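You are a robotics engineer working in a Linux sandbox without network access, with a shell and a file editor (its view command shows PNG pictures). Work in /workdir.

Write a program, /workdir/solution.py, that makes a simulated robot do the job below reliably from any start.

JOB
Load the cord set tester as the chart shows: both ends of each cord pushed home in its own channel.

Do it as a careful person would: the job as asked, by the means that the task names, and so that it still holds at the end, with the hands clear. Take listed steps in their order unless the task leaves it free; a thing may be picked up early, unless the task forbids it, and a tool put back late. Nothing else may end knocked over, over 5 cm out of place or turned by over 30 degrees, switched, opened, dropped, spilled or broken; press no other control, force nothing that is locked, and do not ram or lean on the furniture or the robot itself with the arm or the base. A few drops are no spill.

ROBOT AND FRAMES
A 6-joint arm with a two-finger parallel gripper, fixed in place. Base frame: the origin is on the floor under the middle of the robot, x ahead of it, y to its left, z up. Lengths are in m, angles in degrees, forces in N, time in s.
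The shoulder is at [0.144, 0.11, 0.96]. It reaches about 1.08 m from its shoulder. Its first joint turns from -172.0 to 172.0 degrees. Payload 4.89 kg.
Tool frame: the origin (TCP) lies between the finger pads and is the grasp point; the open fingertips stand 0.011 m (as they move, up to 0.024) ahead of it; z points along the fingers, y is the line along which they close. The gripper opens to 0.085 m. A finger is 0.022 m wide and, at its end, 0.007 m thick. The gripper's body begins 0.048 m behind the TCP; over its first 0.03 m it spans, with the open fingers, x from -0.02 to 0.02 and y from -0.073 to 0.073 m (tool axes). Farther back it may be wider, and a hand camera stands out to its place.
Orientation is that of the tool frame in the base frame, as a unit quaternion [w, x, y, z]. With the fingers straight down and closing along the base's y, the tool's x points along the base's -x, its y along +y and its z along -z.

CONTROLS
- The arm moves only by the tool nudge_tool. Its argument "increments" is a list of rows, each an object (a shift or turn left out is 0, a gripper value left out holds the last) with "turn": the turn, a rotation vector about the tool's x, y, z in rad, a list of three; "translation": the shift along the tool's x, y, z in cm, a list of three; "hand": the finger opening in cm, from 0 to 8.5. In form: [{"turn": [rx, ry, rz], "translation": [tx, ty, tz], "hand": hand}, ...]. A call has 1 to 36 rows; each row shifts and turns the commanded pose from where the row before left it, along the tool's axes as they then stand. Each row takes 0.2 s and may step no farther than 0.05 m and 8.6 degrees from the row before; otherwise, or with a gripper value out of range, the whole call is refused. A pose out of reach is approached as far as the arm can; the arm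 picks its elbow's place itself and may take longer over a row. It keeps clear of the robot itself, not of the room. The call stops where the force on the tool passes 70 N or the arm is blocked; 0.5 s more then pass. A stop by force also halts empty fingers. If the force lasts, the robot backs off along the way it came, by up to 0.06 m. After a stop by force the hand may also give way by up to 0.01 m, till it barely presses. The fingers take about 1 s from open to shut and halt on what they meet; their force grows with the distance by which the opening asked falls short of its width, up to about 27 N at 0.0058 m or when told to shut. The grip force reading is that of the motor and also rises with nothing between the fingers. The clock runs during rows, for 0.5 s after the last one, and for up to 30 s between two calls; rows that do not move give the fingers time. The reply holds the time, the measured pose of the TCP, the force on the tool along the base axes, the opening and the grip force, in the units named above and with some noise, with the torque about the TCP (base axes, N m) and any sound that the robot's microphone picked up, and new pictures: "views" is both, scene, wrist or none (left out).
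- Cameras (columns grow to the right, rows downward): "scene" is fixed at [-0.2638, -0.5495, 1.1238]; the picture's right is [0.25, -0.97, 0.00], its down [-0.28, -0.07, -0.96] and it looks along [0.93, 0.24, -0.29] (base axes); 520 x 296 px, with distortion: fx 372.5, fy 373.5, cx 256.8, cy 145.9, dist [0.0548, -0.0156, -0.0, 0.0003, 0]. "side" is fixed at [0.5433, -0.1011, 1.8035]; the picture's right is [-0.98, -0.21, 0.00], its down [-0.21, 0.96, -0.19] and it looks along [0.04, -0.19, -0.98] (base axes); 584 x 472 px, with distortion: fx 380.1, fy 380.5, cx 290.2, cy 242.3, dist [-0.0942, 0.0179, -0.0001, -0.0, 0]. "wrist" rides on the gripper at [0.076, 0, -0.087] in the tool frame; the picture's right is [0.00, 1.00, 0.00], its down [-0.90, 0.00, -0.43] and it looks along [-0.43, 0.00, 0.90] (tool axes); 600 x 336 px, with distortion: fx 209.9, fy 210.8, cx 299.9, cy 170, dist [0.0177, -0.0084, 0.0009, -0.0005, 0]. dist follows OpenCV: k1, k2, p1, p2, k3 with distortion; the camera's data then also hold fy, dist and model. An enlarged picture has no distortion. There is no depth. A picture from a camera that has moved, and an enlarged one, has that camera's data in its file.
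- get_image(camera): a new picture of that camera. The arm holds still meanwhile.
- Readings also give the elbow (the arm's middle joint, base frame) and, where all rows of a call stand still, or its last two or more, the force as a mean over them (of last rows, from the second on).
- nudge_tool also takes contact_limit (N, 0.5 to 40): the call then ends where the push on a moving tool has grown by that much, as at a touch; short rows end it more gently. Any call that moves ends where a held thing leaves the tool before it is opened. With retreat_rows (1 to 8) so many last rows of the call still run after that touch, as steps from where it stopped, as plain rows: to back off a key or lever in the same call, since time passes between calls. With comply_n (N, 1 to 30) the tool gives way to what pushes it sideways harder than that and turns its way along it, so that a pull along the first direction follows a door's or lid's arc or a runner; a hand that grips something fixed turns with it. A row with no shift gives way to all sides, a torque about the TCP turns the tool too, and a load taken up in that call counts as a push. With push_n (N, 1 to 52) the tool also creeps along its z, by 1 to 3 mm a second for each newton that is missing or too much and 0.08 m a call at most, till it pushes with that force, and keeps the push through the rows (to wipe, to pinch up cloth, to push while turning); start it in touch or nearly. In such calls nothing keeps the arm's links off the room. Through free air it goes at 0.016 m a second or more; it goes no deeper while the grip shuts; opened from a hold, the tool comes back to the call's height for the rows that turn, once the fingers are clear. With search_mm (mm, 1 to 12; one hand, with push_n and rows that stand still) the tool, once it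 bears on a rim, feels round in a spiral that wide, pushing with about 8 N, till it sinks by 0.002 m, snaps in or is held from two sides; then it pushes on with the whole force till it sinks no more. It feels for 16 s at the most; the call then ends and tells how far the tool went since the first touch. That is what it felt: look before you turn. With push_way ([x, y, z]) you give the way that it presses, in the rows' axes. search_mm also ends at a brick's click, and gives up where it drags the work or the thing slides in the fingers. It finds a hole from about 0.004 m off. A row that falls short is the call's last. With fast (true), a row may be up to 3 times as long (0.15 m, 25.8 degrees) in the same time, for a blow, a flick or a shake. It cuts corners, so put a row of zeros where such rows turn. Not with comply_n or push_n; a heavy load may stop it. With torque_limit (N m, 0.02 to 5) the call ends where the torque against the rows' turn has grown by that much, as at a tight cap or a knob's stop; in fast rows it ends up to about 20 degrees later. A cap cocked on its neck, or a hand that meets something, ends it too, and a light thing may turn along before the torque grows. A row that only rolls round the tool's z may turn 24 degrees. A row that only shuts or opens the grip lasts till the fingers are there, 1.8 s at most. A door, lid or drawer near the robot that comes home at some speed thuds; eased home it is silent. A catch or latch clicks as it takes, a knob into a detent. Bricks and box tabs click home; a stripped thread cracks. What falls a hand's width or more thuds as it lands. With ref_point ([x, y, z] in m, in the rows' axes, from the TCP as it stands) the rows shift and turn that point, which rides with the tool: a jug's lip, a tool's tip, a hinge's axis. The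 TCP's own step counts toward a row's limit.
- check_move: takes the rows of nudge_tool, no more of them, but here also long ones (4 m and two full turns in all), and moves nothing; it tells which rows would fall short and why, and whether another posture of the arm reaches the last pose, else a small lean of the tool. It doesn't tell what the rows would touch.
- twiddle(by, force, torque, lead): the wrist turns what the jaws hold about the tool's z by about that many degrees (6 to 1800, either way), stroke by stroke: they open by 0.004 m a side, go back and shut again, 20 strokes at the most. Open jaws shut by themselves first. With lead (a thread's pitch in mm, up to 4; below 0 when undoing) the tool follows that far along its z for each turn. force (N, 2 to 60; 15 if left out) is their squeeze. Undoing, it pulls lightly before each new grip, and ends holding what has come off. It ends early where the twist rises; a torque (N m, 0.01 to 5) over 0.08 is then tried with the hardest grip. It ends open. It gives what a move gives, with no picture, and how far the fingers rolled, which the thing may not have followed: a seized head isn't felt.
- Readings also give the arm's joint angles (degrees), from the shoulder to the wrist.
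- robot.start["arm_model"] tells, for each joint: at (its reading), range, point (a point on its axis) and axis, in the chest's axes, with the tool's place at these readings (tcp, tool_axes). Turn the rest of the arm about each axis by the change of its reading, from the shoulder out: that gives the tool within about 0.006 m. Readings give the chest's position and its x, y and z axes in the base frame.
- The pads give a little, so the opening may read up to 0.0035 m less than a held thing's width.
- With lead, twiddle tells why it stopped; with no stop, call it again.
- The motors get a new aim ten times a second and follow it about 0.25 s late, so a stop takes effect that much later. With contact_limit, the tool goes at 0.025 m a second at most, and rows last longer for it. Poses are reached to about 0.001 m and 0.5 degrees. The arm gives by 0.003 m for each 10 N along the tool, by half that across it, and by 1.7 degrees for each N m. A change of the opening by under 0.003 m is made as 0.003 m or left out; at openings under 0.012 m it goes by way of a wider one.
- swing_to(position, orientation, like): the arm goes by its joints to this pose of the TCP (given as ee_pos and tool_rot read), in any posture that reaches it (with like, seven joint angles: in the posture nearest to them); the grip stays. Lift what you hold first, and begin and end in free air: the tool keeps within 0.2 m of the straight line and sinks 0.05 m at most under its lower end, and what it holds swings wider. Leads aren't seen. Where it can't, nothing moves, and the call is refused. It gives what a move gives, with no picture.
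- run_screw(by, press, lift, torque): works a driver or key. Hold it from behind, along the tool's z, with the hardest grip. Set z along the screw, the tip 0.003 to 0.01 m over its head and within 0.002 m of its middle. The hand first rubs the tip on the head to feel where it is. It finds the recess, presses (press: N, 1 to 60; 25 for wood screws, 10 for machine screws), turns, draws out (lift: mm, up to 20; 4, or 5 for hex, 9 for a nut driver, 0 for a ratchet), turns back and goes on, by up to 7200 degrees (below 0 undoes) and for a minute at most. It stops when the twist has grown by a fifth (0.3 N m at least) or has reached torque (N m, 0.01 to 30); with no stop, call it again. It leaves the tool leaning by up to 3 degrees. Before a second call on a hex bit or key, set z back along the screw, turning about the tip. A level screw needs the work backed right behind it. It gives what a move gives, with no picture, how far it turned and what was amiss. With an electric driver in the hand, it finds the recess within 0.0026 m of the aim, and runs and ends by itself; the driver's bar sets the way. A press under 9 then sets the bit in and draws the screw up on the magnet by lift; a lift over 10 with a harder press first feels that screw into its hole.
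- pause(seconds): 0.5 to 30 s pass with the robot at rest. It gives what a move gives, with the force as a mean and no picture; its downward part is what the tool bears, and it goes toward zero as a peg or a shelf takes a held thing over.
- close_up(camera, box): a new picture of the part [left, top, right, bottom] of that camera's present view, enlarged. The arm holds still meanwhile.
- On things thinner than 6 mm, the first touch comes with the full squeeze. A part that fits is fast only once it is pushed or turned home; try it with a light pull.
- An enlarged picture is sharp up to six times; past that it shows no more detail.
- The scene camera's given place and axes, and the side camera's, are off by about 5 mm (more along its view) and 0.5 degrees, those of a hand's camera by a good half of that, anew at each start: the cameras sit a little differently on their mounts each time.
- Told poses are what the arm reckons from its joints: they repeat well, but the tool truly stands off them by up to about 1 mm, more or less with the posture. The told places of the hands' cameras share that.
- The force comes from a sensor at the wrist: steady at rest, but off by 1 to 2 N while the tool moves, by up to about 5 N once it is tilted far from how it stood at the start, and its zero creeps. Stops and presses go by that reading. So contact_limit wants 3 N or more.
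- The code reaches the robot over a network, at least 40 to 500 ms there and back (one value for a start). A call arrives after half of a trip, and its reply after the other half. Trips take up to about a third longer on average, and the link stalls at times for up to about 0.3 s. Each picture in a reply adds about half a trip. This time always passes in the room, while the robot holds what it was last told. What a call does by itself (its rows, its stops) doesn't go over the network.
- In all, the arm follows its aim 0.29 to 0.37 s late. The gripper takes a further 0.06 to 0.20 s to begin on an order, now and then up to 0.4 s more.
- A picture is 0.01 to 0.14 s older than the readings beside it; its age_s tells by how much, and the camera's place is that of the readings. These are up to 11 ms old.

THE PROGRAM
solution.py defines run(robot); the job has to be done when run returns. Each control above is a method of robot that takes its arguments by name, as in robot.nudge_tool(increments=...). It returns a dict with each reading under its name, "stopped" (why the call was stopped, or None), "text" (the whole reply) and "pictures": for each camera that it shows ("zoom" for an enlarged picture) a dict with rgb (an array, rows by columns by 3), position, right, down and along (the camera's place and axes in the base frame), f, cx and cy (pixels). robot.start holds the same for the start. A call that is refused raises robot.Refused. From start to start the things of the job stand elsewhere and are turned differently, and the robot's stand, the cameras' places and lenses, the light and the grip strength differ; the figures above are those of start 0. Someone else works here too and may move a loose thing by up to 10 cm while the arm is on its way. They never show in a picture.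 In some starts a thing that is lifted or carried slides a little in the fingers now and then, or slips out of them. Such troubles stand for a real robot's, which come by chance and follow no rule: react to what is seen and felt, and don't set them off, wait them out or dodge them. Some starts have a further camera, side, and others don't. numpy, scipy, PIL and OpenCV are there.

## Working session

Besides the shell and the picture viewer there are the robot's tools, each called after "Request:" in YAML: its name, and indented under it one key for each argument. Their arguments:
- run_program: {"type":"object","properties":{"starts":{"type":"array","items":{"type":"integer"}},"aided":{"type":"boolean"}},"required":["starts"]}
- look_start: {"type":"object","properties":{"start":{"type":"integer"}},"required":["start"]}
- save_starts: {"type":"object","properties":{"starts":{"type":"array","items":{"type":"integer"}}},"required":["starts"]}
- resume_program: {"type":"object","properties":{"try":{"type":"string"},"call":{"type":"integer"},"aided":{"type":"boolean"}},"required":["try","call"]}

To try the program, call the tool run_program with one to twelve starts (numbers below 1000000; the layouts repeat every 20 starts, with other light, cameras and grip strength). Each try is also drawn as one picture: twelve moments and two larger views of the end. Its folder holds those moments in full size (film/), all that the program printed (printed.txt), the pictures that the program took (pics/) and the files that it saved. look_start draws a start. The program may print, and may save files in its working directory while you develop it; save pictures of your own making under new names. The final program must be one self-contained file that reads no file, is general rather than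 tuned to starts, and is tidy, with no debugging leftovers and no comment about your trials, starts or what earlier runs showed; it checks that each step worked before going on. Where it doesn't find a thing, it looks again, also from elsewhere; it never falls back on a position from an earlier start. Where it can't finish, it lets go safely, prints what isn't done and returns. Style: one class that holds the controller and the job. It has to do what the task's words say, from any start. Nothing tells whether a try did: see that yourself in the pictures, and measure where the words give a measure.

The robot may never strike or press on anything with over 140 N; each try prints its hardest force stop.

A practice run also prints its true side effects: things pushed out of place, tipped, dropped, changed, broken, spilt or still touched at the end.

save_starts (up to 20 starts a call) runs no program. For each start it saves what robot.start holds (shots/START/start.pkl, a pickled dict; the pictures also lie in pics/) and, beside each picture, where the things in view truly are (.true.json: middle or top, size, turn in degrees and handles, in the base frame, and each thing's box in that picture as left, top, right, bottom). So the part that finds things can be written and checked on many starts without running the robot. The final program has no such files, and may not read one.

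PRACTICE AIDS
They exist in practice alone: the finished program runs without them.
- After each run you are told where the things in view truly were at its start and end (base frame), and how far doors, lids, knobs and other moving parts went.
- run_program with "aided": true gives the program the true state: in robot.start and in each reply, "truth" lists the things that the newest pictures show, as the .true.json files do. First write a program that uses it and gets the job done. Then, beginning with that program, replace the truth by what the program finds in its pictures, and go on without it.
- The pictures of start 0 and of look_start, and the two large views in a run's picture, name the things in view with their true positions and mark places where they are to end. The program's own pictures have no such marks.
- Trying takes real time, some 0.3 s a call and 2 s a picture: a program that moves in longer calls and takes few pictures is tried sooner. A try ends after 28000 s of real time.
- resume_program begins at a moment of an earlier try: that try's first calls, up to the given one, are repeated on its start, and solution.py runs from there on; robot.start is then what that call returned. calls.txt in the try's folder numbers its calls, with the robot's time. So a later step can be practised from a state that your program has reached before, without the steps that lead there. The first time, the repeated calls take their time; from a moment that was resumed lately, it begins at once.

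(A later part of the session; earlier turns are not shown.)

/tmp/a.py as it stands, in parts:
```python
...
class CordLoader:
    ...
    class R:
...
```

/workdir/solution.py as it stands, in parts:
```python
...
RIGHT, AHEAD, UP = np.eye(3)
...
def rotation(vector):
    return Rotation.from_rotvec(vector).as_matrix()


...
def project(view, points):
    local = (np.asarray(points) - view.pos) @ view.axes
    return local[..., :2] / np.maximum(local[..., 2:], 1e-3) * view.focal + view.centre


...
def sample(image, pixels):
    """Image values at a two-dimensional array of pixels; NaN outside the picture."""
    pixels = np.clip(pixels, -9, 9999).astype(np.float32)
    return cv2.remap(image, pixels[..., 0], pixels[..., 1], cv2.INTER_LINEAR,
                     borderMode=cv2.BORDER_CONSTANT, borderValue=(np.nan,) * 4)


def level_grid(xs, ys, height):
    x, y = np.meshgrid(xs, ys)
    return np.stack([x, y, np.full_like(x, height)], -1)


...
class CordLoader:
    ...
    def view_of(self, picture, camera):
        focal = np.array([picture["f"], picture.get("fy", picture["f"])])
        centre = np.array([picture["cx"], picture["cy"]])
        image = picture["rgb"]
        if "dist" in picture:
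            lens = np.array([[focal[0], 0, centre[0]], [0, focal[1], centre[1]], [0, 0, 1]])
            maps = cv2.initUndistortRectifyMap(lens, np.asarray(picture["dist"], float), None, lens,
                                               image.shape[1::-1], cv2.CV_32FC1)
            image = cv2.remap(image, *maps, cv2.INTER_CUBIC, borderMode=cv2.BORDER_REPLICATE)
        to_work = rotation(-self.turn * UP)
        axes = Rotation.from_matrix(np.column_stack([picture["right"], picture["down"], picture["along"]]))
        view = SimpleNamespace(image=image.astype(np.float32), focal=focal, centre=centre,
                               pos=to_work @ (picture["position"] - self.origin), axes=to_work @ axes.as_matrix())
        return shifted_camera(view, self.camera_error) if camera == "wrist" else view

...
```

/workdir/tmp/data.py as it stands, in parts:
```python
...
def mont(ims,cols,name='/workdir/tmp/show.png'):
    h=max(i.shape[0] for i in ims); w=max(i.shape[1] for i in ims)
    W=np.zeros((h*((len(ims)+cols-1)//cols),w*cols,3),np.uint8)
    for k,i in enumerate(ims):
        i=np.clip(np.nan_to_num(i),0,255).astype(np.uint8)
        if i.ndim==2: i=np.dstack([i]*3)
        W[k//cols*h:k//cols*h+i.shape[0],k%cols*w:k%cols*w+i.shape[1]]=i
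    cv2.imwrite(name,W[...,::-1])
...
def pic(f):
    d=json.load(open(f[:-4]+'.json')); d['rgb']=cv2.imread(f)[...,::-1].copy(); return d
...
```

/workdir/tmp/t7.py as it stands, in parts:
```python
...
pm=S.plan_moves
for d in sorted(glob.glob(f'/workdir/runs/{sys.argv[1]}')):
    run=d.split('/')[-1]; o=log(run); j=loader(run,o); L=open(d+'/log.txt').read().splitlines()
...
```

Request:
run_program:
  starts: [600,602,605,609,611,612,613,615,616,617,618,619]

```text
start 600: the program ran to its end; ended at 642 s after 351 calls; force stops 0; side effects: none; picture: runs/034_start600/film.png
truly, at the start (base frame, m): white cord middle [0.51, -0.268, 0.744]; white plug middle [0.612, -0.317, 0.749], turned -124.0 degrees; white connector middle [0.572, -0.362, 0.748], turned -132.0 degrees; orange cord middle [0.454, -0.36, 0.744]; orange plug middle [0.533, -0.44, 0.749], turned -149.0 degrees; orange connector middle [0.481, -0.469, 0.748], turned -157.0 degrees; black cord middle [0.647, -0.02, 0.742]; black plug middle [0.755, -0.054, 0.749], turned -115.0 degrees; black connector middle [0.722, -0.105, 0.748], turned -123.0 degrees; red cord middle [0.303, -0.486, 0.744]; red plug middle [0.409, -0.524, 0.749], turned -116.0 degrees; red connector middle [0.374, -0.573, 0.748], turned -124.0 degrees; yellow cord middle [0.663, -0.182, 0.744]; yellow plug middle [0.745, -0.261, 0.749], turned -150.0 degrees; yellow connector middle [0.693, -0.291, 0.748], turned -158.0 degrees
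truly, at the end (base frame, m): white cord middle [0.785, -0.128, 0.761]; white plug middle [0.877, -0.187, 0.78], turned -135.0 degrees; white connector middle [0.837, -0.226, 0.78], turned -135.0 degrees; orange cord middle [0.69, -0.222, 0.76]; orange plug middle [0.788, -0.275, 0.78], turned -135.0 degrees; orange connector middle [0.748, -0.314, 0.779], turned -135.0 degrees; black cord middle [0.61, -0.304, 0.76]; black plug middle [0.7, -0.363, 0.78], turned -135.0 degrees; black connector middle [0.66, -0.402, 0.78], turned -135.0 degrees; red cord middle [0.523, -0.391, 0.76]; red plug middle [0.612, -0.452, 0.78], turned -135.0 degrees; red connector middle [0.572, -0.491, 0.78], turned -135.0 degrees; yellow cord middle [0.423, -0.489, 0.761]; yellow plug middle [0.523, -0.54, 0.78], turned -135.0 degrees; yellow connector middle [0.483, -0.579, 0.78], turned -135.0 degrees
All cords are plugged in.

start 602: the program ran to its end; ended at 659 s after 334 calls; force stops 0; side effects: none; picture: runs/034_start602/film.png
truly, at the start (base frame, m): white cord middle [0.644, -0.323, 0.744]; white plug middle [0.726, -0.4, 0.749], turned -142.0 degrees; white connector middle [0.675, -0.431, 0.748], turned -150.0 degrees; orange cord middle [0.536, -0.426, 0.744]; orange plug middle [0.64, -0.47, 0.749], turned -127.0 degrees; orange connector middle [0.602, -0.517, 0.748], turned -135.0 degrees; black cord middle [0.714, -0.08, 0.742]; black plug middle [0.813, -0.135, 0.749], turned -126.0 degrees; black connector middle [0.77, -0.177, 0.748], turned -134.0 degrees; red cord middle [0.409, -0.548, 0.744]; red plug middle [0.515, -0.585, 0.749], turned -116.0 degrees; red connector middle [0.48, -0.634, 0.748], turned -124.0 degrees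; yellow cord middle [0.711, -0.213, 0.744]; yellow plug middle [0.813, -0.263, 0.749], turned -132.0 degrees; yellow connector middle [0.773, -0.308, 0.748], turned -140.0 degrees
truly, at the end (base frame, m): white cord middle [0.857, -0.198, 0.76]; white plug middle [0.948, -0.257, 0.78], turned -135.0 degrees; white connector middle [0.908, -0.296, 0.78], turned -135.0 degrees; orange cord middle [0.761, -0.293, 0.76]; orange plug middle [0.859, -0.346, 0.78], turned -135.0 degrees; orange connector middle [0.819, -0.385, 0.78], turned -135.0 degrees; black cord middle [0.68, -0.375, 0.76]; black plug middle [0.771, -0.434, 0.78], turned -135.0 degrees; black connector middle [0.731, -0.473, 0.78], turned -135.0 degrees; red cord middle [0.593, -0.462, 0.76]; red plug middle [0.682, -0.522, 0.78], turned -135.0 degrees; red connector middle [0.642, -0.562, 0.78], turned -135.0 degrees; yellow cord middle [0.494, -0.56, 0.761]; yellow plug middle [0.594, -0.611, 0.78], turned -135.0 degrees; yellow connector middle [0.554, -0.65, 0.78], turned -135.0 degrees
All cords are plugged in.

start 605: the program ran to its end; ended at 1251 s after 579 calls; force stops 0; side effects: none; picture: runs/034_start605/film.png
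truly, at the start (base frame, m): white cord middle [0.537, -0.268, 0.744]; white plug middle [0.626, -0.336, 0.749], turned -136.0 degrees; white connector middle [0.578, -0.372, 0.748], turned -144.0 degrees; orange cord middle [0.411, -0.429, 0.744]; orange plug middle [0.495, -0.459, 0.749], turned -97.0 degrees; orange connector middle [0.487, -0.519, 0.748], turned -105.0 degrees; black cord middle [0.797, -0.047, 0.744]; black plug middle [0.878, -0.126, 0.749], turned -142.0 degrees; black connector middle [0.826, -0.156, 0.748], turned -150.0 degrees; red cord middle [0.32, -0.379, 0.743]; red plug middle [0.37, -0.481, 0.749], turned -160.0 degrees; red connector middle [0.31, -0.491, 0.748], turned -168.0 degrees; yellow cord middle [0.705, -0.136, 0.744]; yellow plug middle [0.757, -0.236, 0.749], turned -169.0 degrees; yellow connector middle [0.698, -0.248, 0.748], turned -177.0 degrees
truly, at the end (base frame, m): white cord middle [0.75, -0.163, 0.764]; white plug middle [0.841, -0.222, 0.78], turned -135.0 degrees; white connector middle [0.802, -0.261, 0.78], turned -135.0 degrees; orange cord middle [0.734, -0.242, 0.762]; orange plug middle [0.753, -0.31, 0.78], turned -135.0 degrees; orange connector middle [0.713, -0.349, 0.78], turned -137.0 degrees; black cord middle [0.574, -0.34, 0.76]; black plug middle [0.665, -0.399, 0.78], turned -135.0 degrees; black connector middle [0.625, -0.438, 0.78], turned -135.0 degrees; red cord middle [0.489, -0.428, 0.772]; red plug middle [0.576, -0.487, 0.78], turned -135.0 degrees; red connector middle [0.536, -0.526, 0.779], turned -135.0 degrees; yellow cord middle [0.388, -0.525, 0.761]; yellow plug middle [0.488, -0.575, 0.78], turned -135.0 degrees; yellow connector middle [0.448, -0.615, 0.78],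 turned -135.0 degrees
All cords are plugged in.

start 609: the program ran to its end; ended at 728 s after 348 calls; force stops 0; side effects: none; picture: runs/034_start609/film.png
truly, at the start (base frame, m): white cord middle [0.369, -0.348, 0.745]; white plug middle [0.457, -0.415, 0.749], turned -134.0 degrees; white connector middle [0.411, -0.454, 0.748], turned -144.0 degrees; orange cord middle [0.276, -0.453, 0.744]; orange plug middle [0.357, -0.532, 0.749], turned -148.0 degrees; orange connector middle [0.305, -0.562, 0.748], turned -156.0 degrees; black cord middle [0.544, -0.106, 0.744]; black plug middle [0.637, -0.171, 0.749], turned -132.0 degrees; black connector middle [0.59, -0.209, 0.748], turned -140.0 degrees; red cord middle [0.159, -0.547, 0.744]; red plug middle [0.255, -0.605, 0.749], turned -128.0 degrees; red connector middle [0.211, -0.646, 0.748], turned -136.0 degrees; yellow cord middle [0.425, -0.272, 0.746]; yellow plug middle [0.54, -0.303, 0.749], turned -122.0 degrees; yellow connector middle [0.499, -0.346, 0.748], turned -125.0 degrees
truly, at the end (base frame, m): white cord middle [0.609, -0.234, 0.761]; white plug middle [0.7, -0.293, 0.78], turned -135.0 degrees; white connector middle [0.66, -0.332, 0.78], turned -135.0 degrees; orange cord middle [0.514, -0.328, 0.761]; orange plug middle [0.612, -0.381, 0.78], turned -135.0 degrees; orange connector middle [0.572, -0.42, 0.78], turned -135.0 degrees; black cord middle [0.437, -0.415, 0.777]; black plug middle [0.523, -0.469, 0.78], turned -135.0 degrees; black connector middle [0.483, -0.509, 0.78], turned -135.0 degrees; red cord middle [0.345, -0.497, 0.763]; red plug middle [0.435, -0.558, 0.78], turned -135.0 degrees; red connector middle [0.395,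 -0.597, 0.78], turned -135.0 degrees; yellow cord middle [0.245, -0.598, 0.761]; yellow plug middle [0.347, -0.646, 0.78], turned -135.0 degrees; yellow connector middle [0.307, -0.686, 0.78], turned -135.0 degrees
All cords are plugged in.

start 611: the program ran to its end; ended at 871 s after 432 calls; force stops 0; side effects: none; picture: runs/034_start611/film.png
truly, at the start (base frame, m): white cord middle [0.472, -0.227, 0.744]; white plug middle [0.584, -0.256, 0.749], turned -112.0 degrees; white connector middle [0.548, -0.307, 0.749], turned -121.0 degrees; orange cord middle [0.444, -0.282, 0.745]; orange plug middle [0.527, -0.356, 0.749], turned -146.0 degrees; orange connector middle [0.48, -0.391, 0.748], turned -155.0 degrees; black cord middle [0.74, 0.051, 0.744]; black plug middle [0.804, -0.042, 0.749], turned -153.0 degrees; black connector middle [0.747, -0.062, 0.748], turned -161.0 degrees; red cord middle [0.313, -0.37, 0.744]; red plug middle [0.385, -0.456, 0.749], turned -146.0 degrees; red connector middle [0.331, -0.481, 0.748], turned -154.0 degrees; yellow cord middle [0.571, -0.101, 0.744]; yellow plug middle [0.678, -0.136, 0.749], turned -125.0 degrees; yellow connector middle [0.645, -0.186, 0.748], turned -133.0 degrees
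truly, at the end (base frame, m): white cord middle [0.75, -0.093, 0.761]; white plug middle [0.841, -0.151, 0.78], turned -135.0 degrees; white connector middle [0.802, -0.19, 0.78], turned -135.0 degrees; orange cord middle [0.654, -0.188, 0.762]; orange plug middle [0.753, -0.24, 0.78], turned -135.0 degrees; orange connector middle [0.713, -0.279, 0.78], turned -135.0 degrees; black cord middle [0.574, -0.269, 0.762]; black plug middle [0.665, -0.328, 0.78], turned -135.0 degrees; black connector middle [0.625, -0.367, 0.78], turned -135.0 degrees; red cord middle [0.487, -0.356, 0.76]; red plug middle [0.576, -0.416, 0.78], turned -135.0 degrees; red connector middle [0.536, -0.456, 0.78], turned -135.0 degrees; yellow cord middle [0.388, -0.454, 0.76]; yellow plug middle [0.488, -0.505, 0.78], turned -135.0 degrees; yellow connector middle [0.448, -0.544, 0.78], turned -135.0 degrees
All cords are plugged in.

start 612: the program ran to its end; ended at 732 s after 350 calls; force stops 0; side effects: none; picture: runs/034_start612/film.png
truly, at the start (base frame, m): white cord middle [0.424, -0.406, 0.744]; white plug middle [0.535, -0.388, 0.749], turned -89.0 degrees; white connector middle [0.528, -0.447, 0.748], turned -97.0 degrees; orange cord middle [0.386, -0.462, 0.746]; orange plug middle [0.494, -0.497, 0.749], turned -123.0 degrees; orange connector middle [0.461, -0.547, 0.748], turned -130.0 degrees; black cord middle [0.681, -0.159, 0.744]; black plug middle [0.784, -0.205, 0.749], turned -122.0 degrees; black connector middle [0.746, -0.251, 0.749], turned -129.0 degrees; red cord middle [0.32, -0.528, 0.744]; red plug middle [0.424, -0.576, 0.749], turned -121.0 degrees; red connector middle [0.376, -0.627, 0.748], turned -135.0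 degrees; yellow cord middle [0.651, -0.201, 0.745]; yellow plug middle [0.703, -0.303, 0.749], turned -169.0 degrees; yellow connector middle [0.644, -0.313, 0.748], turned -176.0 degrees
truly, at the end (base frame, m): white cord middle [0.715, -0.199, 0.76]; white plug middle [0.806, -0.257, 0.78], turned -135.0 degrees; white connector middle [0.766, -0.297, 0.78], turned -135.0 degrees; orange cord middle [0.62, -0.293, 0.761]; orange plug middle [0.718, -0.346, 0.78], turned -135.0 degrees; orange connector middle [0.678, -0.385, 0.78], turned -135.0 degrees; black cord middle [0.539, -0.374, 0.761]; black plug middle [0.629, -0.434, 0.78], turned -135.0 degrees; black connector middle [0.589, -0.473, 0.78], turned -135.0 degrees; red cord middle [0.451, -0.462, 0.76]; red plug middle [0.541, -0.522, 0.78], turned -135.0 degrees; red connector middle [0.501, -0.562, 0.78], turned -135.0 degrees; yellow cord middle [0.352, -0.561, 0.761]; yellow plug middle [0.453, -0.611, 0.78], turned -135.0 degrees; yellow connector middle [0.413, -0.65, 0.78], turned -135.0 degrees
All cords are plugged in.

start 613: the program ran to its end; ended at 614 s after 349 calls; force stops 0; side effects: none; picture: runs/034_start613/film.png
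truly, at the start (base frame, m): white cord middle [0.415, -0.432, 0.744]; white plug middle [0.524, -0.461, 0.749], turned -113.0 degrees; white connector middle [0.493, -0.512, 0.748], turned -121.0 degrees; orange cord middle [0.29, -0.496, 0.745]; orange plug middle [0.397, -0.527, 0.749], turned -119.0 degrees; orange connector middle [0.369, -0.58, 0.748], turned -133.0 degrees; black cord middle [0.558, -0.175, 0.745]; black plug middle [0.666, -0.21, 0.749], turned -112.0 degrees; black connector middle [0.632, -0.26, 0.748], turned -126.0 degrees; red cord middle [0.239, -0.511, 0.745]; red plug middle [0.296, -0.61, 0.749], turned -153.0 degrees; red connector middle [0.237, -0.621, 0.748], turned -166.0 degrees; yellow cord middle [0.542, -0.255, 0.744]; yellow plug middle [0.623, -0.333, 0.749], turned -151.0 degrees; yellow connector middle [0.571, -0.365, 0.748], turned -157.0 degrees
truly, at the end (base frame, m): white cord middle [0.644, -0.269, 0.761]; white plug middle [0.735, -0.328, 0.78], turned -135.0 degrees; white connector middle [0.696, -0.367, 0.78], turned -135.0 degrees; orange cord middle [0.549, -0.364, 0.767]; orange plug middle [0.647, -0.416, 0.78], turned -135.0 degrees; orange connector middle [0.607, -0.456, 0.78], turned -135.0 degrees; black cord middle [0.468, -0.445, 0.761]; black plug middle [0.559, -0.505, 0.78], turned -135.0 degrees; black connector middle [0.519, -0.544, 0.78], turned -135.0 degrees; red cord middle [0.381, -0.533, 0.76]; red plug middle [0.47, -0.593, 0.78], turned -135.0 degrees; red connector middle [0.43, -0.633, 0.78], turned -135.0 degrees; yellow cord middle [0.282, -0.631, 0.761]; yellow plug middle [0.382, -0.682, 0.78], turned -135.0 degrees; yellow connector middle [0.342, -0.721, 0.78], turned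 -135.0 degrees
All cords are plugged in.

start 615: the program ran to its end; ended at 619 s after 334 calls; force stops 0; side effects: none; picture: runs/034_start615/film.png
truly, at the start (base frame, m): white cord middle [0.573, -0.329, 0.744]; white plug middle [0.682, -0.358, 0.749], turned -113.0 degrees; white connector middle [0.651, -0.41, 0.748], turned -121.0 degrees; orange cord middle [0.496, -0.414, 0.744]; orange plug middle [0.605, -0.444, 0.749], turned -119.0 degrees; orange connector middle [0.574, -0.496, 0.748], turned -127.0 degrees; black cord middle [0.709, -0.036, 0.743]; black plug middle [0.801, -0.102, 0.749], turned -133.0 degrees; black connector middle [0.753, -0.139, 0.748], turned -141.0 degrees; red cord middle [0.383, -0.522, 0.744]; red plug middle [0.483, -0.573, 0.749], turned -123.0 degrees; red connector middle [0.442, -0.617, 0.748], turned -131.0 degrees; yellow cord middle [0.691, -0.161, 0.744]; yellow plug middle [0.777, -0.234, 0.749], turned -147.0 degrees; yellow connector middle [0.727, -0.268, 0.748], turned -155.0 degrees
truly, at the end (base frame, m): white cord middle [0.821, -0.163, 0.761]; white plug middle [0.912, -0.222, 0.78], turned -135.0 degrees; white connector middle [0.872, -0.261, 0.78], turned -135.0 degrees; orange cord middle [0.726, -0.257, 0.761]; orange plug middle [0.824, -0.31, 0.78], turned -135.0 degrees; orange connector middle [0.784, -0.35, 0.78], turned -135.0 degrees; black cord middle [0.646, -0.339, 0.761]; black plug middle [0.735, -0.399, 0.78], turned -135.0 degrees; black connector middle [0.695, -0.438, 0.78], turned -135.0 degrees; red cord middle [0.558, -0.427, 0.76]; red plug middle [0.647, -0.487, 0.78], turned -135.0 degrees; red connector middle [0.607, -0.526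, 0.78], turned -135.0 degrees; yellow cord middle [0.459, -0.525, 0.761]; yellow plug middle [0.559, -0.575, 0.78], turned -135.0 degrees; yellow connector middle [0.519, -0.615, 0.78], turned -135.0 degrees
All cords are plugged in.

start 616: the program ran to its end; ended at 658 s after 333 calls; force stops 0; side effects: none; picture: runs/034_start616/film.png
truly, at the start (base frame, m): white cord middle [0.445, -0.311, 0.744]; white plug middle [0.529, -0.386, 0.749], turned -140.0 degrees; white connector middle [0.478, -0.418, 0.748], turned -148.0 degrees; orange cord middle [0.328, -0.393, 0.744]; orange plug middle [0.43, -0.442, 0.749], turned -130.0 degrees; orange connector middle [0.39, -0.488, 0.748], turned -138.0 degrees; black cord middle [0.672, -0.06, 0.744]; black plug middle [0.722, -0.161, 0.749], turned -161.0 degrees; black connector middle [0.663, -0.172, 0.748], turned -169.0 degrees; red cord middle [0.224, -0.529, 0.744]; red plug middle [0.337, -0.532, 0.749], turned -98.0 degrees; red connector middle [0.319, -0.589, 0.748], turned -106.0 degrees; yellow cord middle [0.547, -0.231, 0.744]; yellow plug middle [0.658, -0.252, 0.749], turned -117.0 degrees; yellow connector middle [0.631, -0.306, 0.748], turned -125.0 degrees
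truly, at the end (base frame, m): white cord middle [0.679, -0.163, 0.761]; white plug middle [0.771, -0.222, 0.78], turned -135.0 degrees; white connector middle [0.731, -0.261, 0.78], turned -135.0 degrees; orange cord middle [0.584, -0.258, 0.761]; orange plug middle [0.682, -0.31, 0.78], turned -135.0 degrees; orange connector middle [0.642, -0.35, 0.78], turned -135.0 degrees; black cord middle [0.504, -0.339, 0.76]; black plug middle [0.594, -0.399, 0.78], turned -135.0 degrees; black connector middle [0.554, -0.438, 0.78], turned -135.0 degrees; red cord middle [0.416, -0.427, 0.761]; red plug middle [0.506, -0.487, 0.78], turned -135.0 degrees; red connector middle [0.465, -0.527, 0.78], turned -135.0 degrees; yellow cord middle [0.317, -0.525, 0.761]; yellow plug middle [0.417, -0.576, 0.78], turned -135.0 degrees; yellow connector middle [0.377, -0.615, 0.78], turned -135.0 degrees; loading chart middle [0.711, -0.667, 0.873], turned -130.0 degrees
All cords are plugged in.

start 617: the program ran to its end; ended at 722 s after 332 calls; force stops 0; side effects: none; picture: runs/034_start617/film.png
truly, at the start (base frame, m): white cord middle [0.428, -0.369, 0.744]; white plug middle [0.518, -0.435, 0.749], turned -132.0 degrees; white connector middle [0.473, -0.473, 0.748], turned -144.0 degrees; orange cord middle [0.383, -0.46, 0.744]; orange plug middle [0.449, -0.551, 0.749], turned -159.0 degrees; orange connector middle [0.393, -0.572, 0.748], turned -166.0 degrees; black cord middle [0.612, -0.211, 0.744]; black plug middle [0.707, -0.27, 0.749], turned -129.0 degrees; black connector middle [0.663, -0.311, 0.748], turned -137.0 degrees; red cord middle [0.15, -0.668, 0.744]; red plug middle [0.263, -0.674, 0.749], turned -99.0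 degrees; red connector middle [0.244, -0.731, 0.748], turned -107.0 degrees; yellow cord middle [0.551, -0.29, 0.744]; yellow plug middle [0.643, -0.357, 0.749], turned -143.0 degrees; yellow connector middle [0.595, -0.394, 0.748], turned -151.0 degrees
truly, at the end (base frame, m): white cord middle [0.644, -0.269, 0.761]; white plug middle [0.735, -0.328, 0.78], turned -135.0 degrees; white connector middle [0.695, -0.367, 0.78], turned -135.0 degrees; orange cord middle [0.549, -0.364, 0.761]; orange plug middle [0.647, -0.416, 0.78], turned -135.0 degrees; orange connector middle [0.607, -0.456, 0.78], turned -135.0 degrees; black cord middle [0.468, -0.445, 0.761]; black plug middle [0.559, -0.505, 0.78], turned -135.0 degrees; black connector middle [0.519, -0.544, 0.78], turned -135.0 degrees; red cord middle [0.381, -0.533, 0.764]; red plug middle [0.47, -0.593, 0.78], turned -135.0 degrees; red connector middle [0.43, -0.633, 0.78], turned -135.0 degrees; yellow cord middle [0.282, -0.631, 0.761]; yellow plug middle [0.382, -0.682, 0.78], turned -135.0 degrees; yellow connector middle [0.342, -0.721, 0.78], turned -135.0 degrees
All cords are plugged in.

start 618: the program ran to its end; ended at 585 s after 334 calls; force stops 0; side effects: none; picture: runs/034_start618/film.png
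truly, at the start (base frame, m): white cord middle [0.625, -0.276, 0.744]; white plug middle [0.684, -0.372, 0.749], turned -157.0 degrees; white connector middle [0.626, -0.388, 0.748], turned -165.0 degrees; orange cord middle [0.464, -0.381, 0.744]; orange plug middle [0.565, -0.433, 0.749], turned -131.0 degrees; orange connector middle [0.524, -0.477, 0.748], turned -139.0 degrees; black cord middle [0.751, -0.098, 0.744]; black plug middle [0.858, -0.134, 0.749], turned -115.0 degrees; black connector middle [0.825, -0.183, 0.748], turned -123.0 degrees; red cord middle [0.324, -0.494, 0.744]; red plug middle [0.437, -0.504, 0.749], turned -102.0 degrees; red connector middle [0.415, -0.561, 0.748], turned -109.0 degrees; yellow cord middle [0.679, -0.171, 0.744]; yellow plug middle [0.764, -0.245, 0.749], turned -148.0 degrees; yellow connector middle [0.714, -0.278, 0.748], turned -156.0 degrees
truly, at the end (base frame, m): white cord middle [0.821, -0.163, 0.761]; white plug middle [0.912, -0.222, 0.78], turned -135.0 degrees; white connector middle [0.872, -0.261, 0.78], turned -135.0 degrees; orange cord middle [0.726, -0.258, 0.76]; orange plug middle [0.824, -0.31, 0.78], turned -135.0 degrees; orange connector middle [0.784, -0.35, 0.78], turned -135.0 degrees; black cord middle [0.645, -0.339, 0.761]; black plug middle [0.735, -0.399, 0.78], turned -135.0 degrees; black connector middle [0.695, -0.438, 0.78], turned -135.0 degrees; red cord middle [0.558, -0.427, 0.76]; red plug middle [0.647, -0.487, 0.78], turned -135.0 degrees; red connector middle [0.607, -0.526, 0.78], turned -135.0 degrees; yellow cord middle [0.459, -0.525, 0.761]; yellow plug middle [0.559, -0.575, 0.78], turned -135.0 degrees; yellow connector middle [0.519, -0.615, 0.78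], turned -135.0 degrees
All cords are plugged in.

start 619: the program ran to its end; ended at 667 s after 363 calls; force stops 0; side effects: none; picture: runs/034_start619/film.png
truly, at the start (base frame, m): white cord middle [0.432, -0.356, 0.744]; white plug middle [0.541, -0.387, 0.749], turned -114.0 degrees; white connector middle [0.509, -0.438, 0.748], turned -122.0 degrees; orange cord middle [0.373, -0.462, 0.744]; orange plug middle [0.474, -0.514, 0.749], turned -132.0 degrees; orange connector middle [0.433, -0.558, 0.748], turned -140.0 degrees; black cord middle [0.607, -0.202, 0.745]; black plug middle [0.721, -0.19, 0.749], turned -91.0 degrees; black connector middle [0.707, -0.249, 0.748], turned -99.0 degrees; red cord middle [0.209, -0.562, 0.744]; red plug middle [0.312, -0.608, 0.749], turned -120.0 degrees; red connector middle [0.273, -0.654, 0.748], turned -128.0 degrees; yellow cord middle [0.575, -0.24, 0.745]; yellow plug middle [0.653, -0.322, 0.749], turned -152.0 degrees; yellow connector middle [0.599, -0.35, 0.748], turned -160.0 degrees
truly, at the end (base frame, m): white cord middle [0.679, -0.234, 0.76]; white plug middle [0.771, -0.293, 0.78], turned -135.0 degrees; white connector middle [0.731, -0.332, 0.78], turned -135.0 degrees; orange cord middle [0.584, -0.328, 0.761]; orange plug middle [0.682, -0.381, 0.78], turned -135.0 degrees; orange connector middle [0.642, -0.42, 0.78], turned -135.0 degrees; black cord middle [0.504, -0.41, 0.768]; black plug middle [0.594, -0.469, 0.78], turned -135.0 degrees; black connector middle [0.554, -0.509, 0.78], turned -135.0 degrees; red cord middle [0.416, -0.498, 0.76]; red plug middle [0.506, -0.558, 0.78], turned -135.0 degrees; red connector middle [0.466, -0.597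, 0.78], turned -135.0 degrees; yellow cord middle [0.317, -0.596, 0.761]; yellow plug middle [0.417, -0.646, 0.78], turned -135.0 degrees; yellow connector middle [0.377, -0.686, 0.78], turned -135.0 degrees
All cords are plugged in.
```

```bash
cd /workdir && rm -rf src_v7 && cp -r src src_v7 && cp solution.py tmp/final_034.py && cd tmp && cat > fsv.py <<'E'
"""fsv.py run x y (true place of the black plug at the end): top views of all surveys of a final-build run"""
from data import *
from solution import *
d=glob.glob(f'/workdir/runs/{sys.argv[1]}')[0]
turn=np.radians(-135); R=rotation(turn*UP)
origin=np.array([float(sys.argv[2]),float(sys.argv[3]),0.74])-R@np.array([-0.028,-0.015,0])
vs=[]
for f in sorted(glob.glob(d+'/pics/*zoom.png')):
    p=pic(f); pos=R.T@(p['position']-origin); ax=R.T@np.column_stack([p['right'],p['down'],p['along']])
    vs.append(SimpleNamespace(k=f.split('/')[-1][:3],image=p['rgb'].astype(np.float32),focal=np.array([p['f'],p.get('fy',p['f'])]),centre=np.array([p['cx'],p['cy']]),pos=pos,axes=ax))
high=[abs(v.pos[2]-0.477)<0.008 for v in vs]; ims=[]; k=0
g=level_grid(np.arange(-.56,.56,.0024),np.arange(0.04,-.34,-.0024),0.003)
while k<len(vs)-2:
    if all(high[k:k+3]):
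        tri=vs[k:k+3]; k+=3
        S=np.array([sample(cv2.GaussianBlur(v.image,(0,0),.6),project(v,g)) for v in tri])
        w=np.array([abs(g[...,0]-v.pos[0]) for v in tri]).argmin(0)
        im=np.nan_to_num(np.take_along_axis(S,w[None,...,None],0)[0]).astype(np.uint8).copy()
        cv2.putText(im,d[-3:]+' pic '+tri[0].k,(3,14),0,0.5,(255,0,255),2); ims.append(im)
    else: k+=1
mont(ims[1:],4)
E
python3 fsv.py 034_start605 0.665 -0.399 && cp show.png s1.png; python3 fsv.py 034_start611 0.665 -0.328 && python3 -c "
import cv2,numpy as np
cv2.imwrite('show.png',np.vstack([cv2.imread('s1.png'),cv2.imread('show.png')]))"
```

```text
(no output)
```

View /workdir/tmp/show.png

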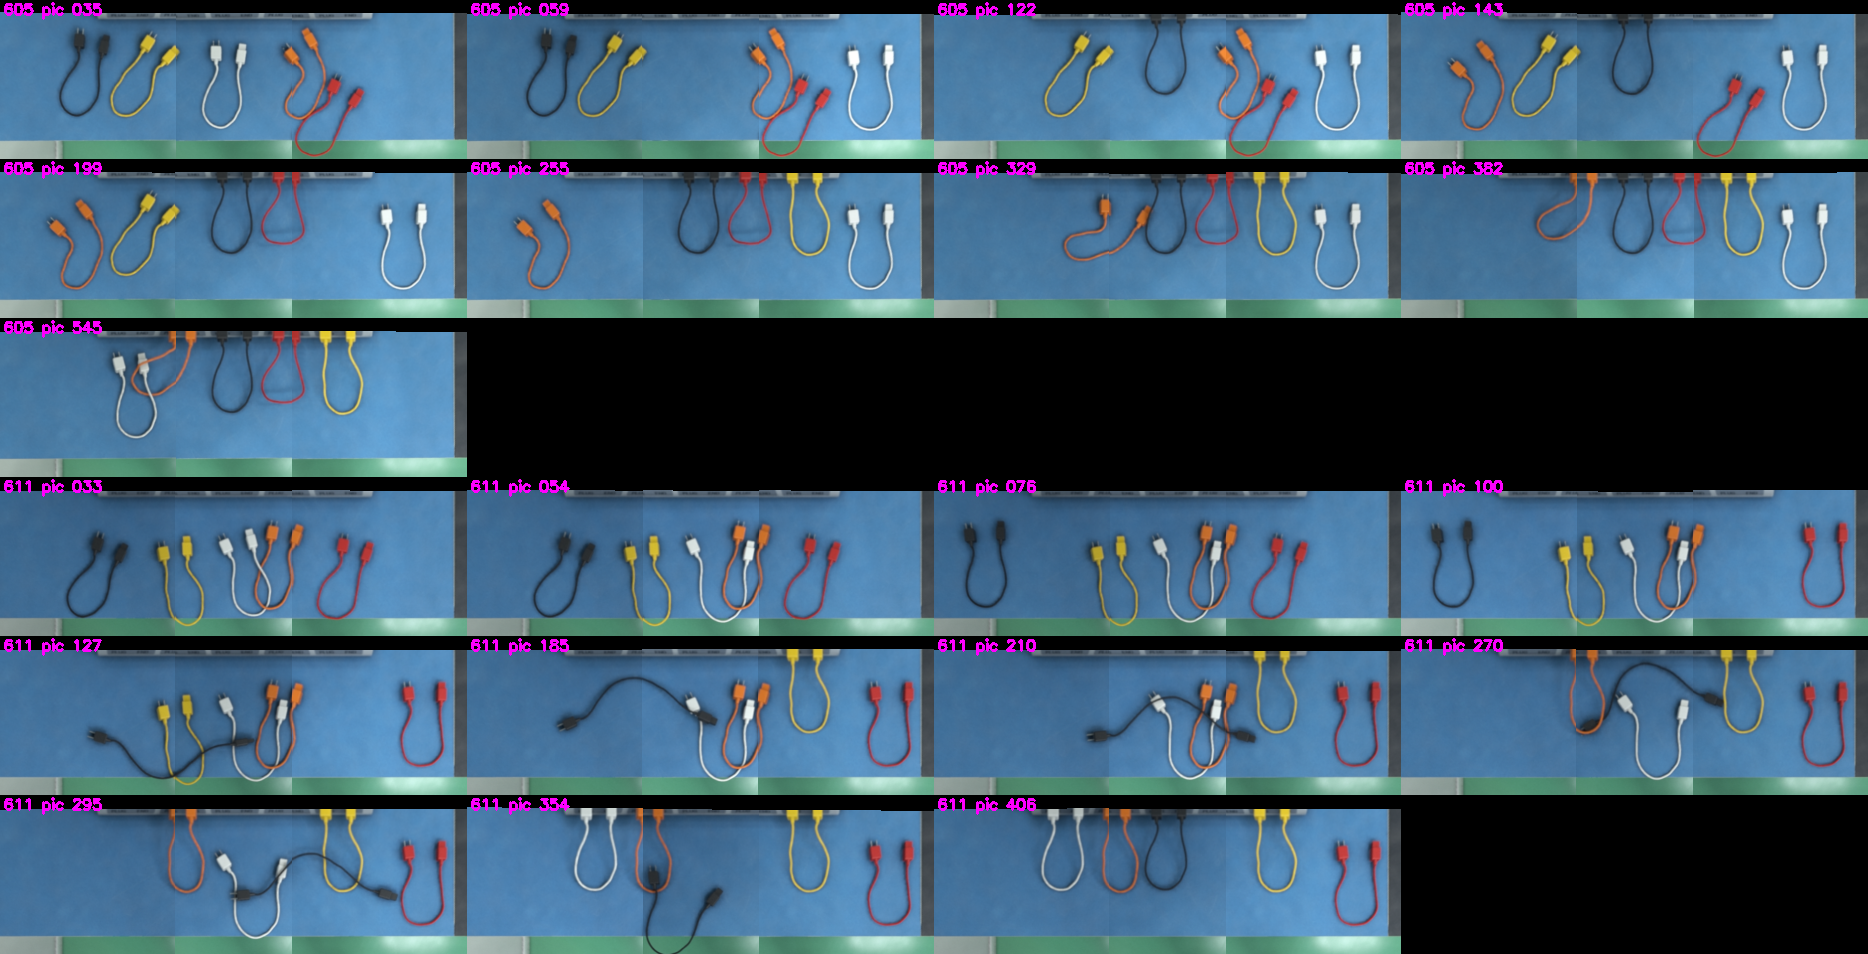

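View /workdir/runs/034_start605/film.png

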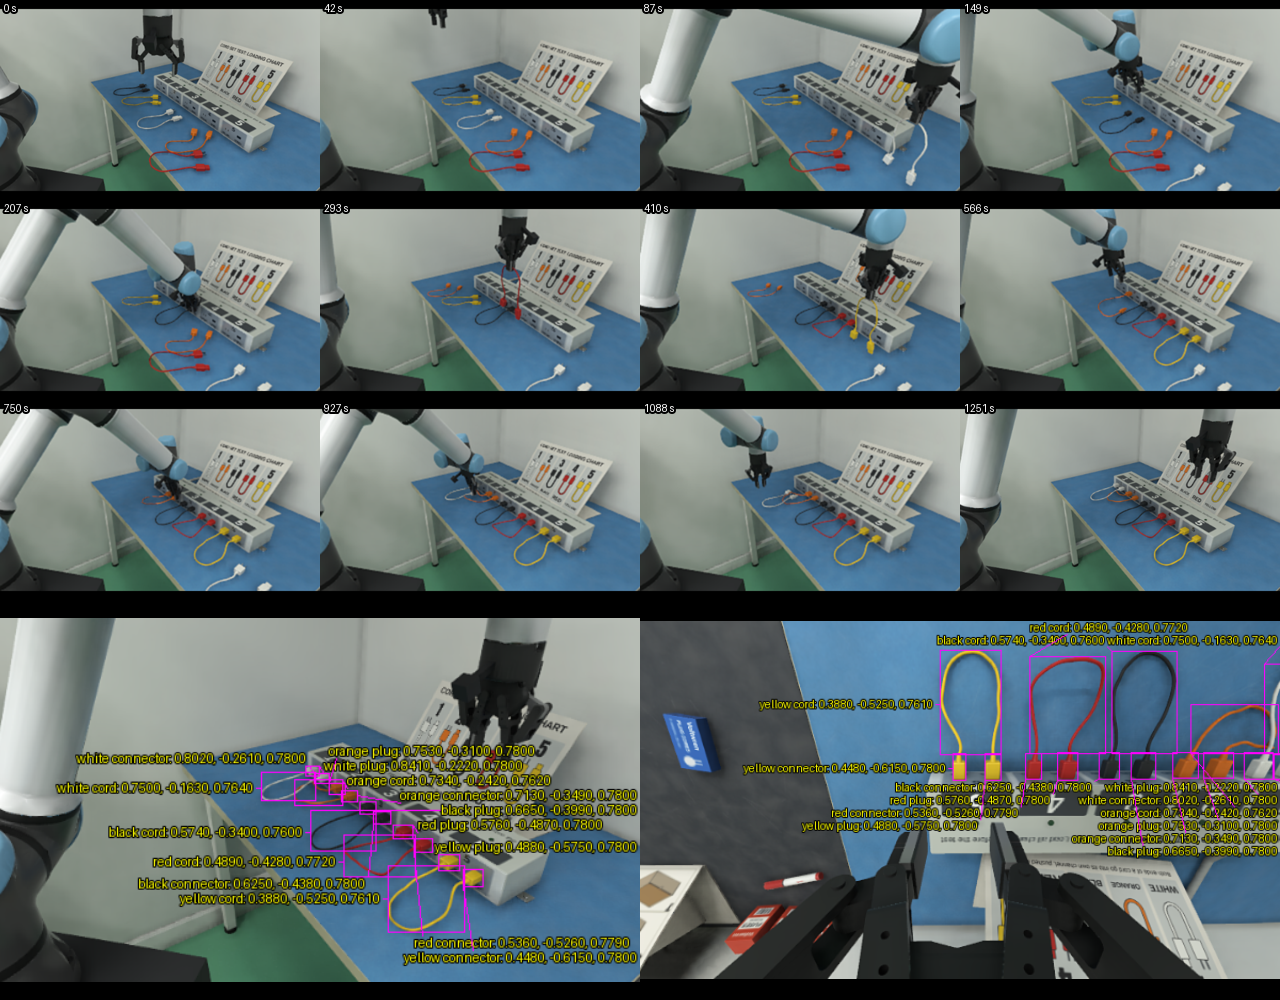

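```bash
cd /workdir; ls; ls runs | tail -15; cat tmp/fsv.py; cat runs/034_start611/printed.txt; wc -l solution.py
```

```text
mk.sh
pics
runs
shots
solution.py
src
src_v1
src_v2
src_v3
src_v4
src_v5
src_v6
src_v7
start0
tmp
033_start512
033_start514
033_start519
034_start600
034_start602
034_start605
034_start609
034_start611
034_start612
034_start613
034_start615
034_start616
034_start617
034_start618
034_start619
"""fsv.py run x y (true place of the black plug at the end): top views of all surveys of a final-build run"""
from data import *
from solution import *
d=glob.glob(f'/workdir/runs/{sys.argv[1]}')[0]
turn=np.radians(-135); R=rotation(turn*UP)
origin=np.array([float(sys.argv[2]),float(sys.argv[3]),0.74])-R@np.array([-0.028,-0.015,0])
vs=[]
for f in sorted(glob.glob(d+'/pics/*zoom.png')):
    p=pic(f); pos=R.T@(p['position']-origin); ax=R.T@np.column_stack([p['right'],p['down'],p['along']])
    vs.append(SimpleNamespace(k=f.split('/')[-1][:3],image=p['rgb'].astype(np.float32),focal=np.array([p['f'],p.get('fy',p['f'])]),centre=np.array([p['cx'],p['cy']]),pos=pos,axes=ax))
high=[abs(v.pos[2]-0.477)<0.008 for v in vs]; ims=[]; k=0
g=level_grid(np.arange(-.56,.56,.0024),np.arange(0.04,-.34,-.0024),0.003)
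while k<len(vs)-2:
    if all(high[k:k+3]):
        tri=vs[k:k+3]; k+=3
        S=np.array([sample(cv2.GaussianBlur(v.image,(0,0),.6),project(v,g)) for v in tri])
        w=np.array([abs(g[...,0]-v.pos[0]) for v in tri]).argmin(0)
        im=np.nan_to_num(np.take_along_axis(S,w[None,...,None],0)[0]).astype(np.uint8).copy()
        cv2.putText(im,d[-3:]+' pic '+tri[0].k,(3,14),0,0.5,(255,0,255),2); ims.append(im)
    else: k+=1
mont(ims[1:],4)
All cords are plugged in.
1251 solution.py
```

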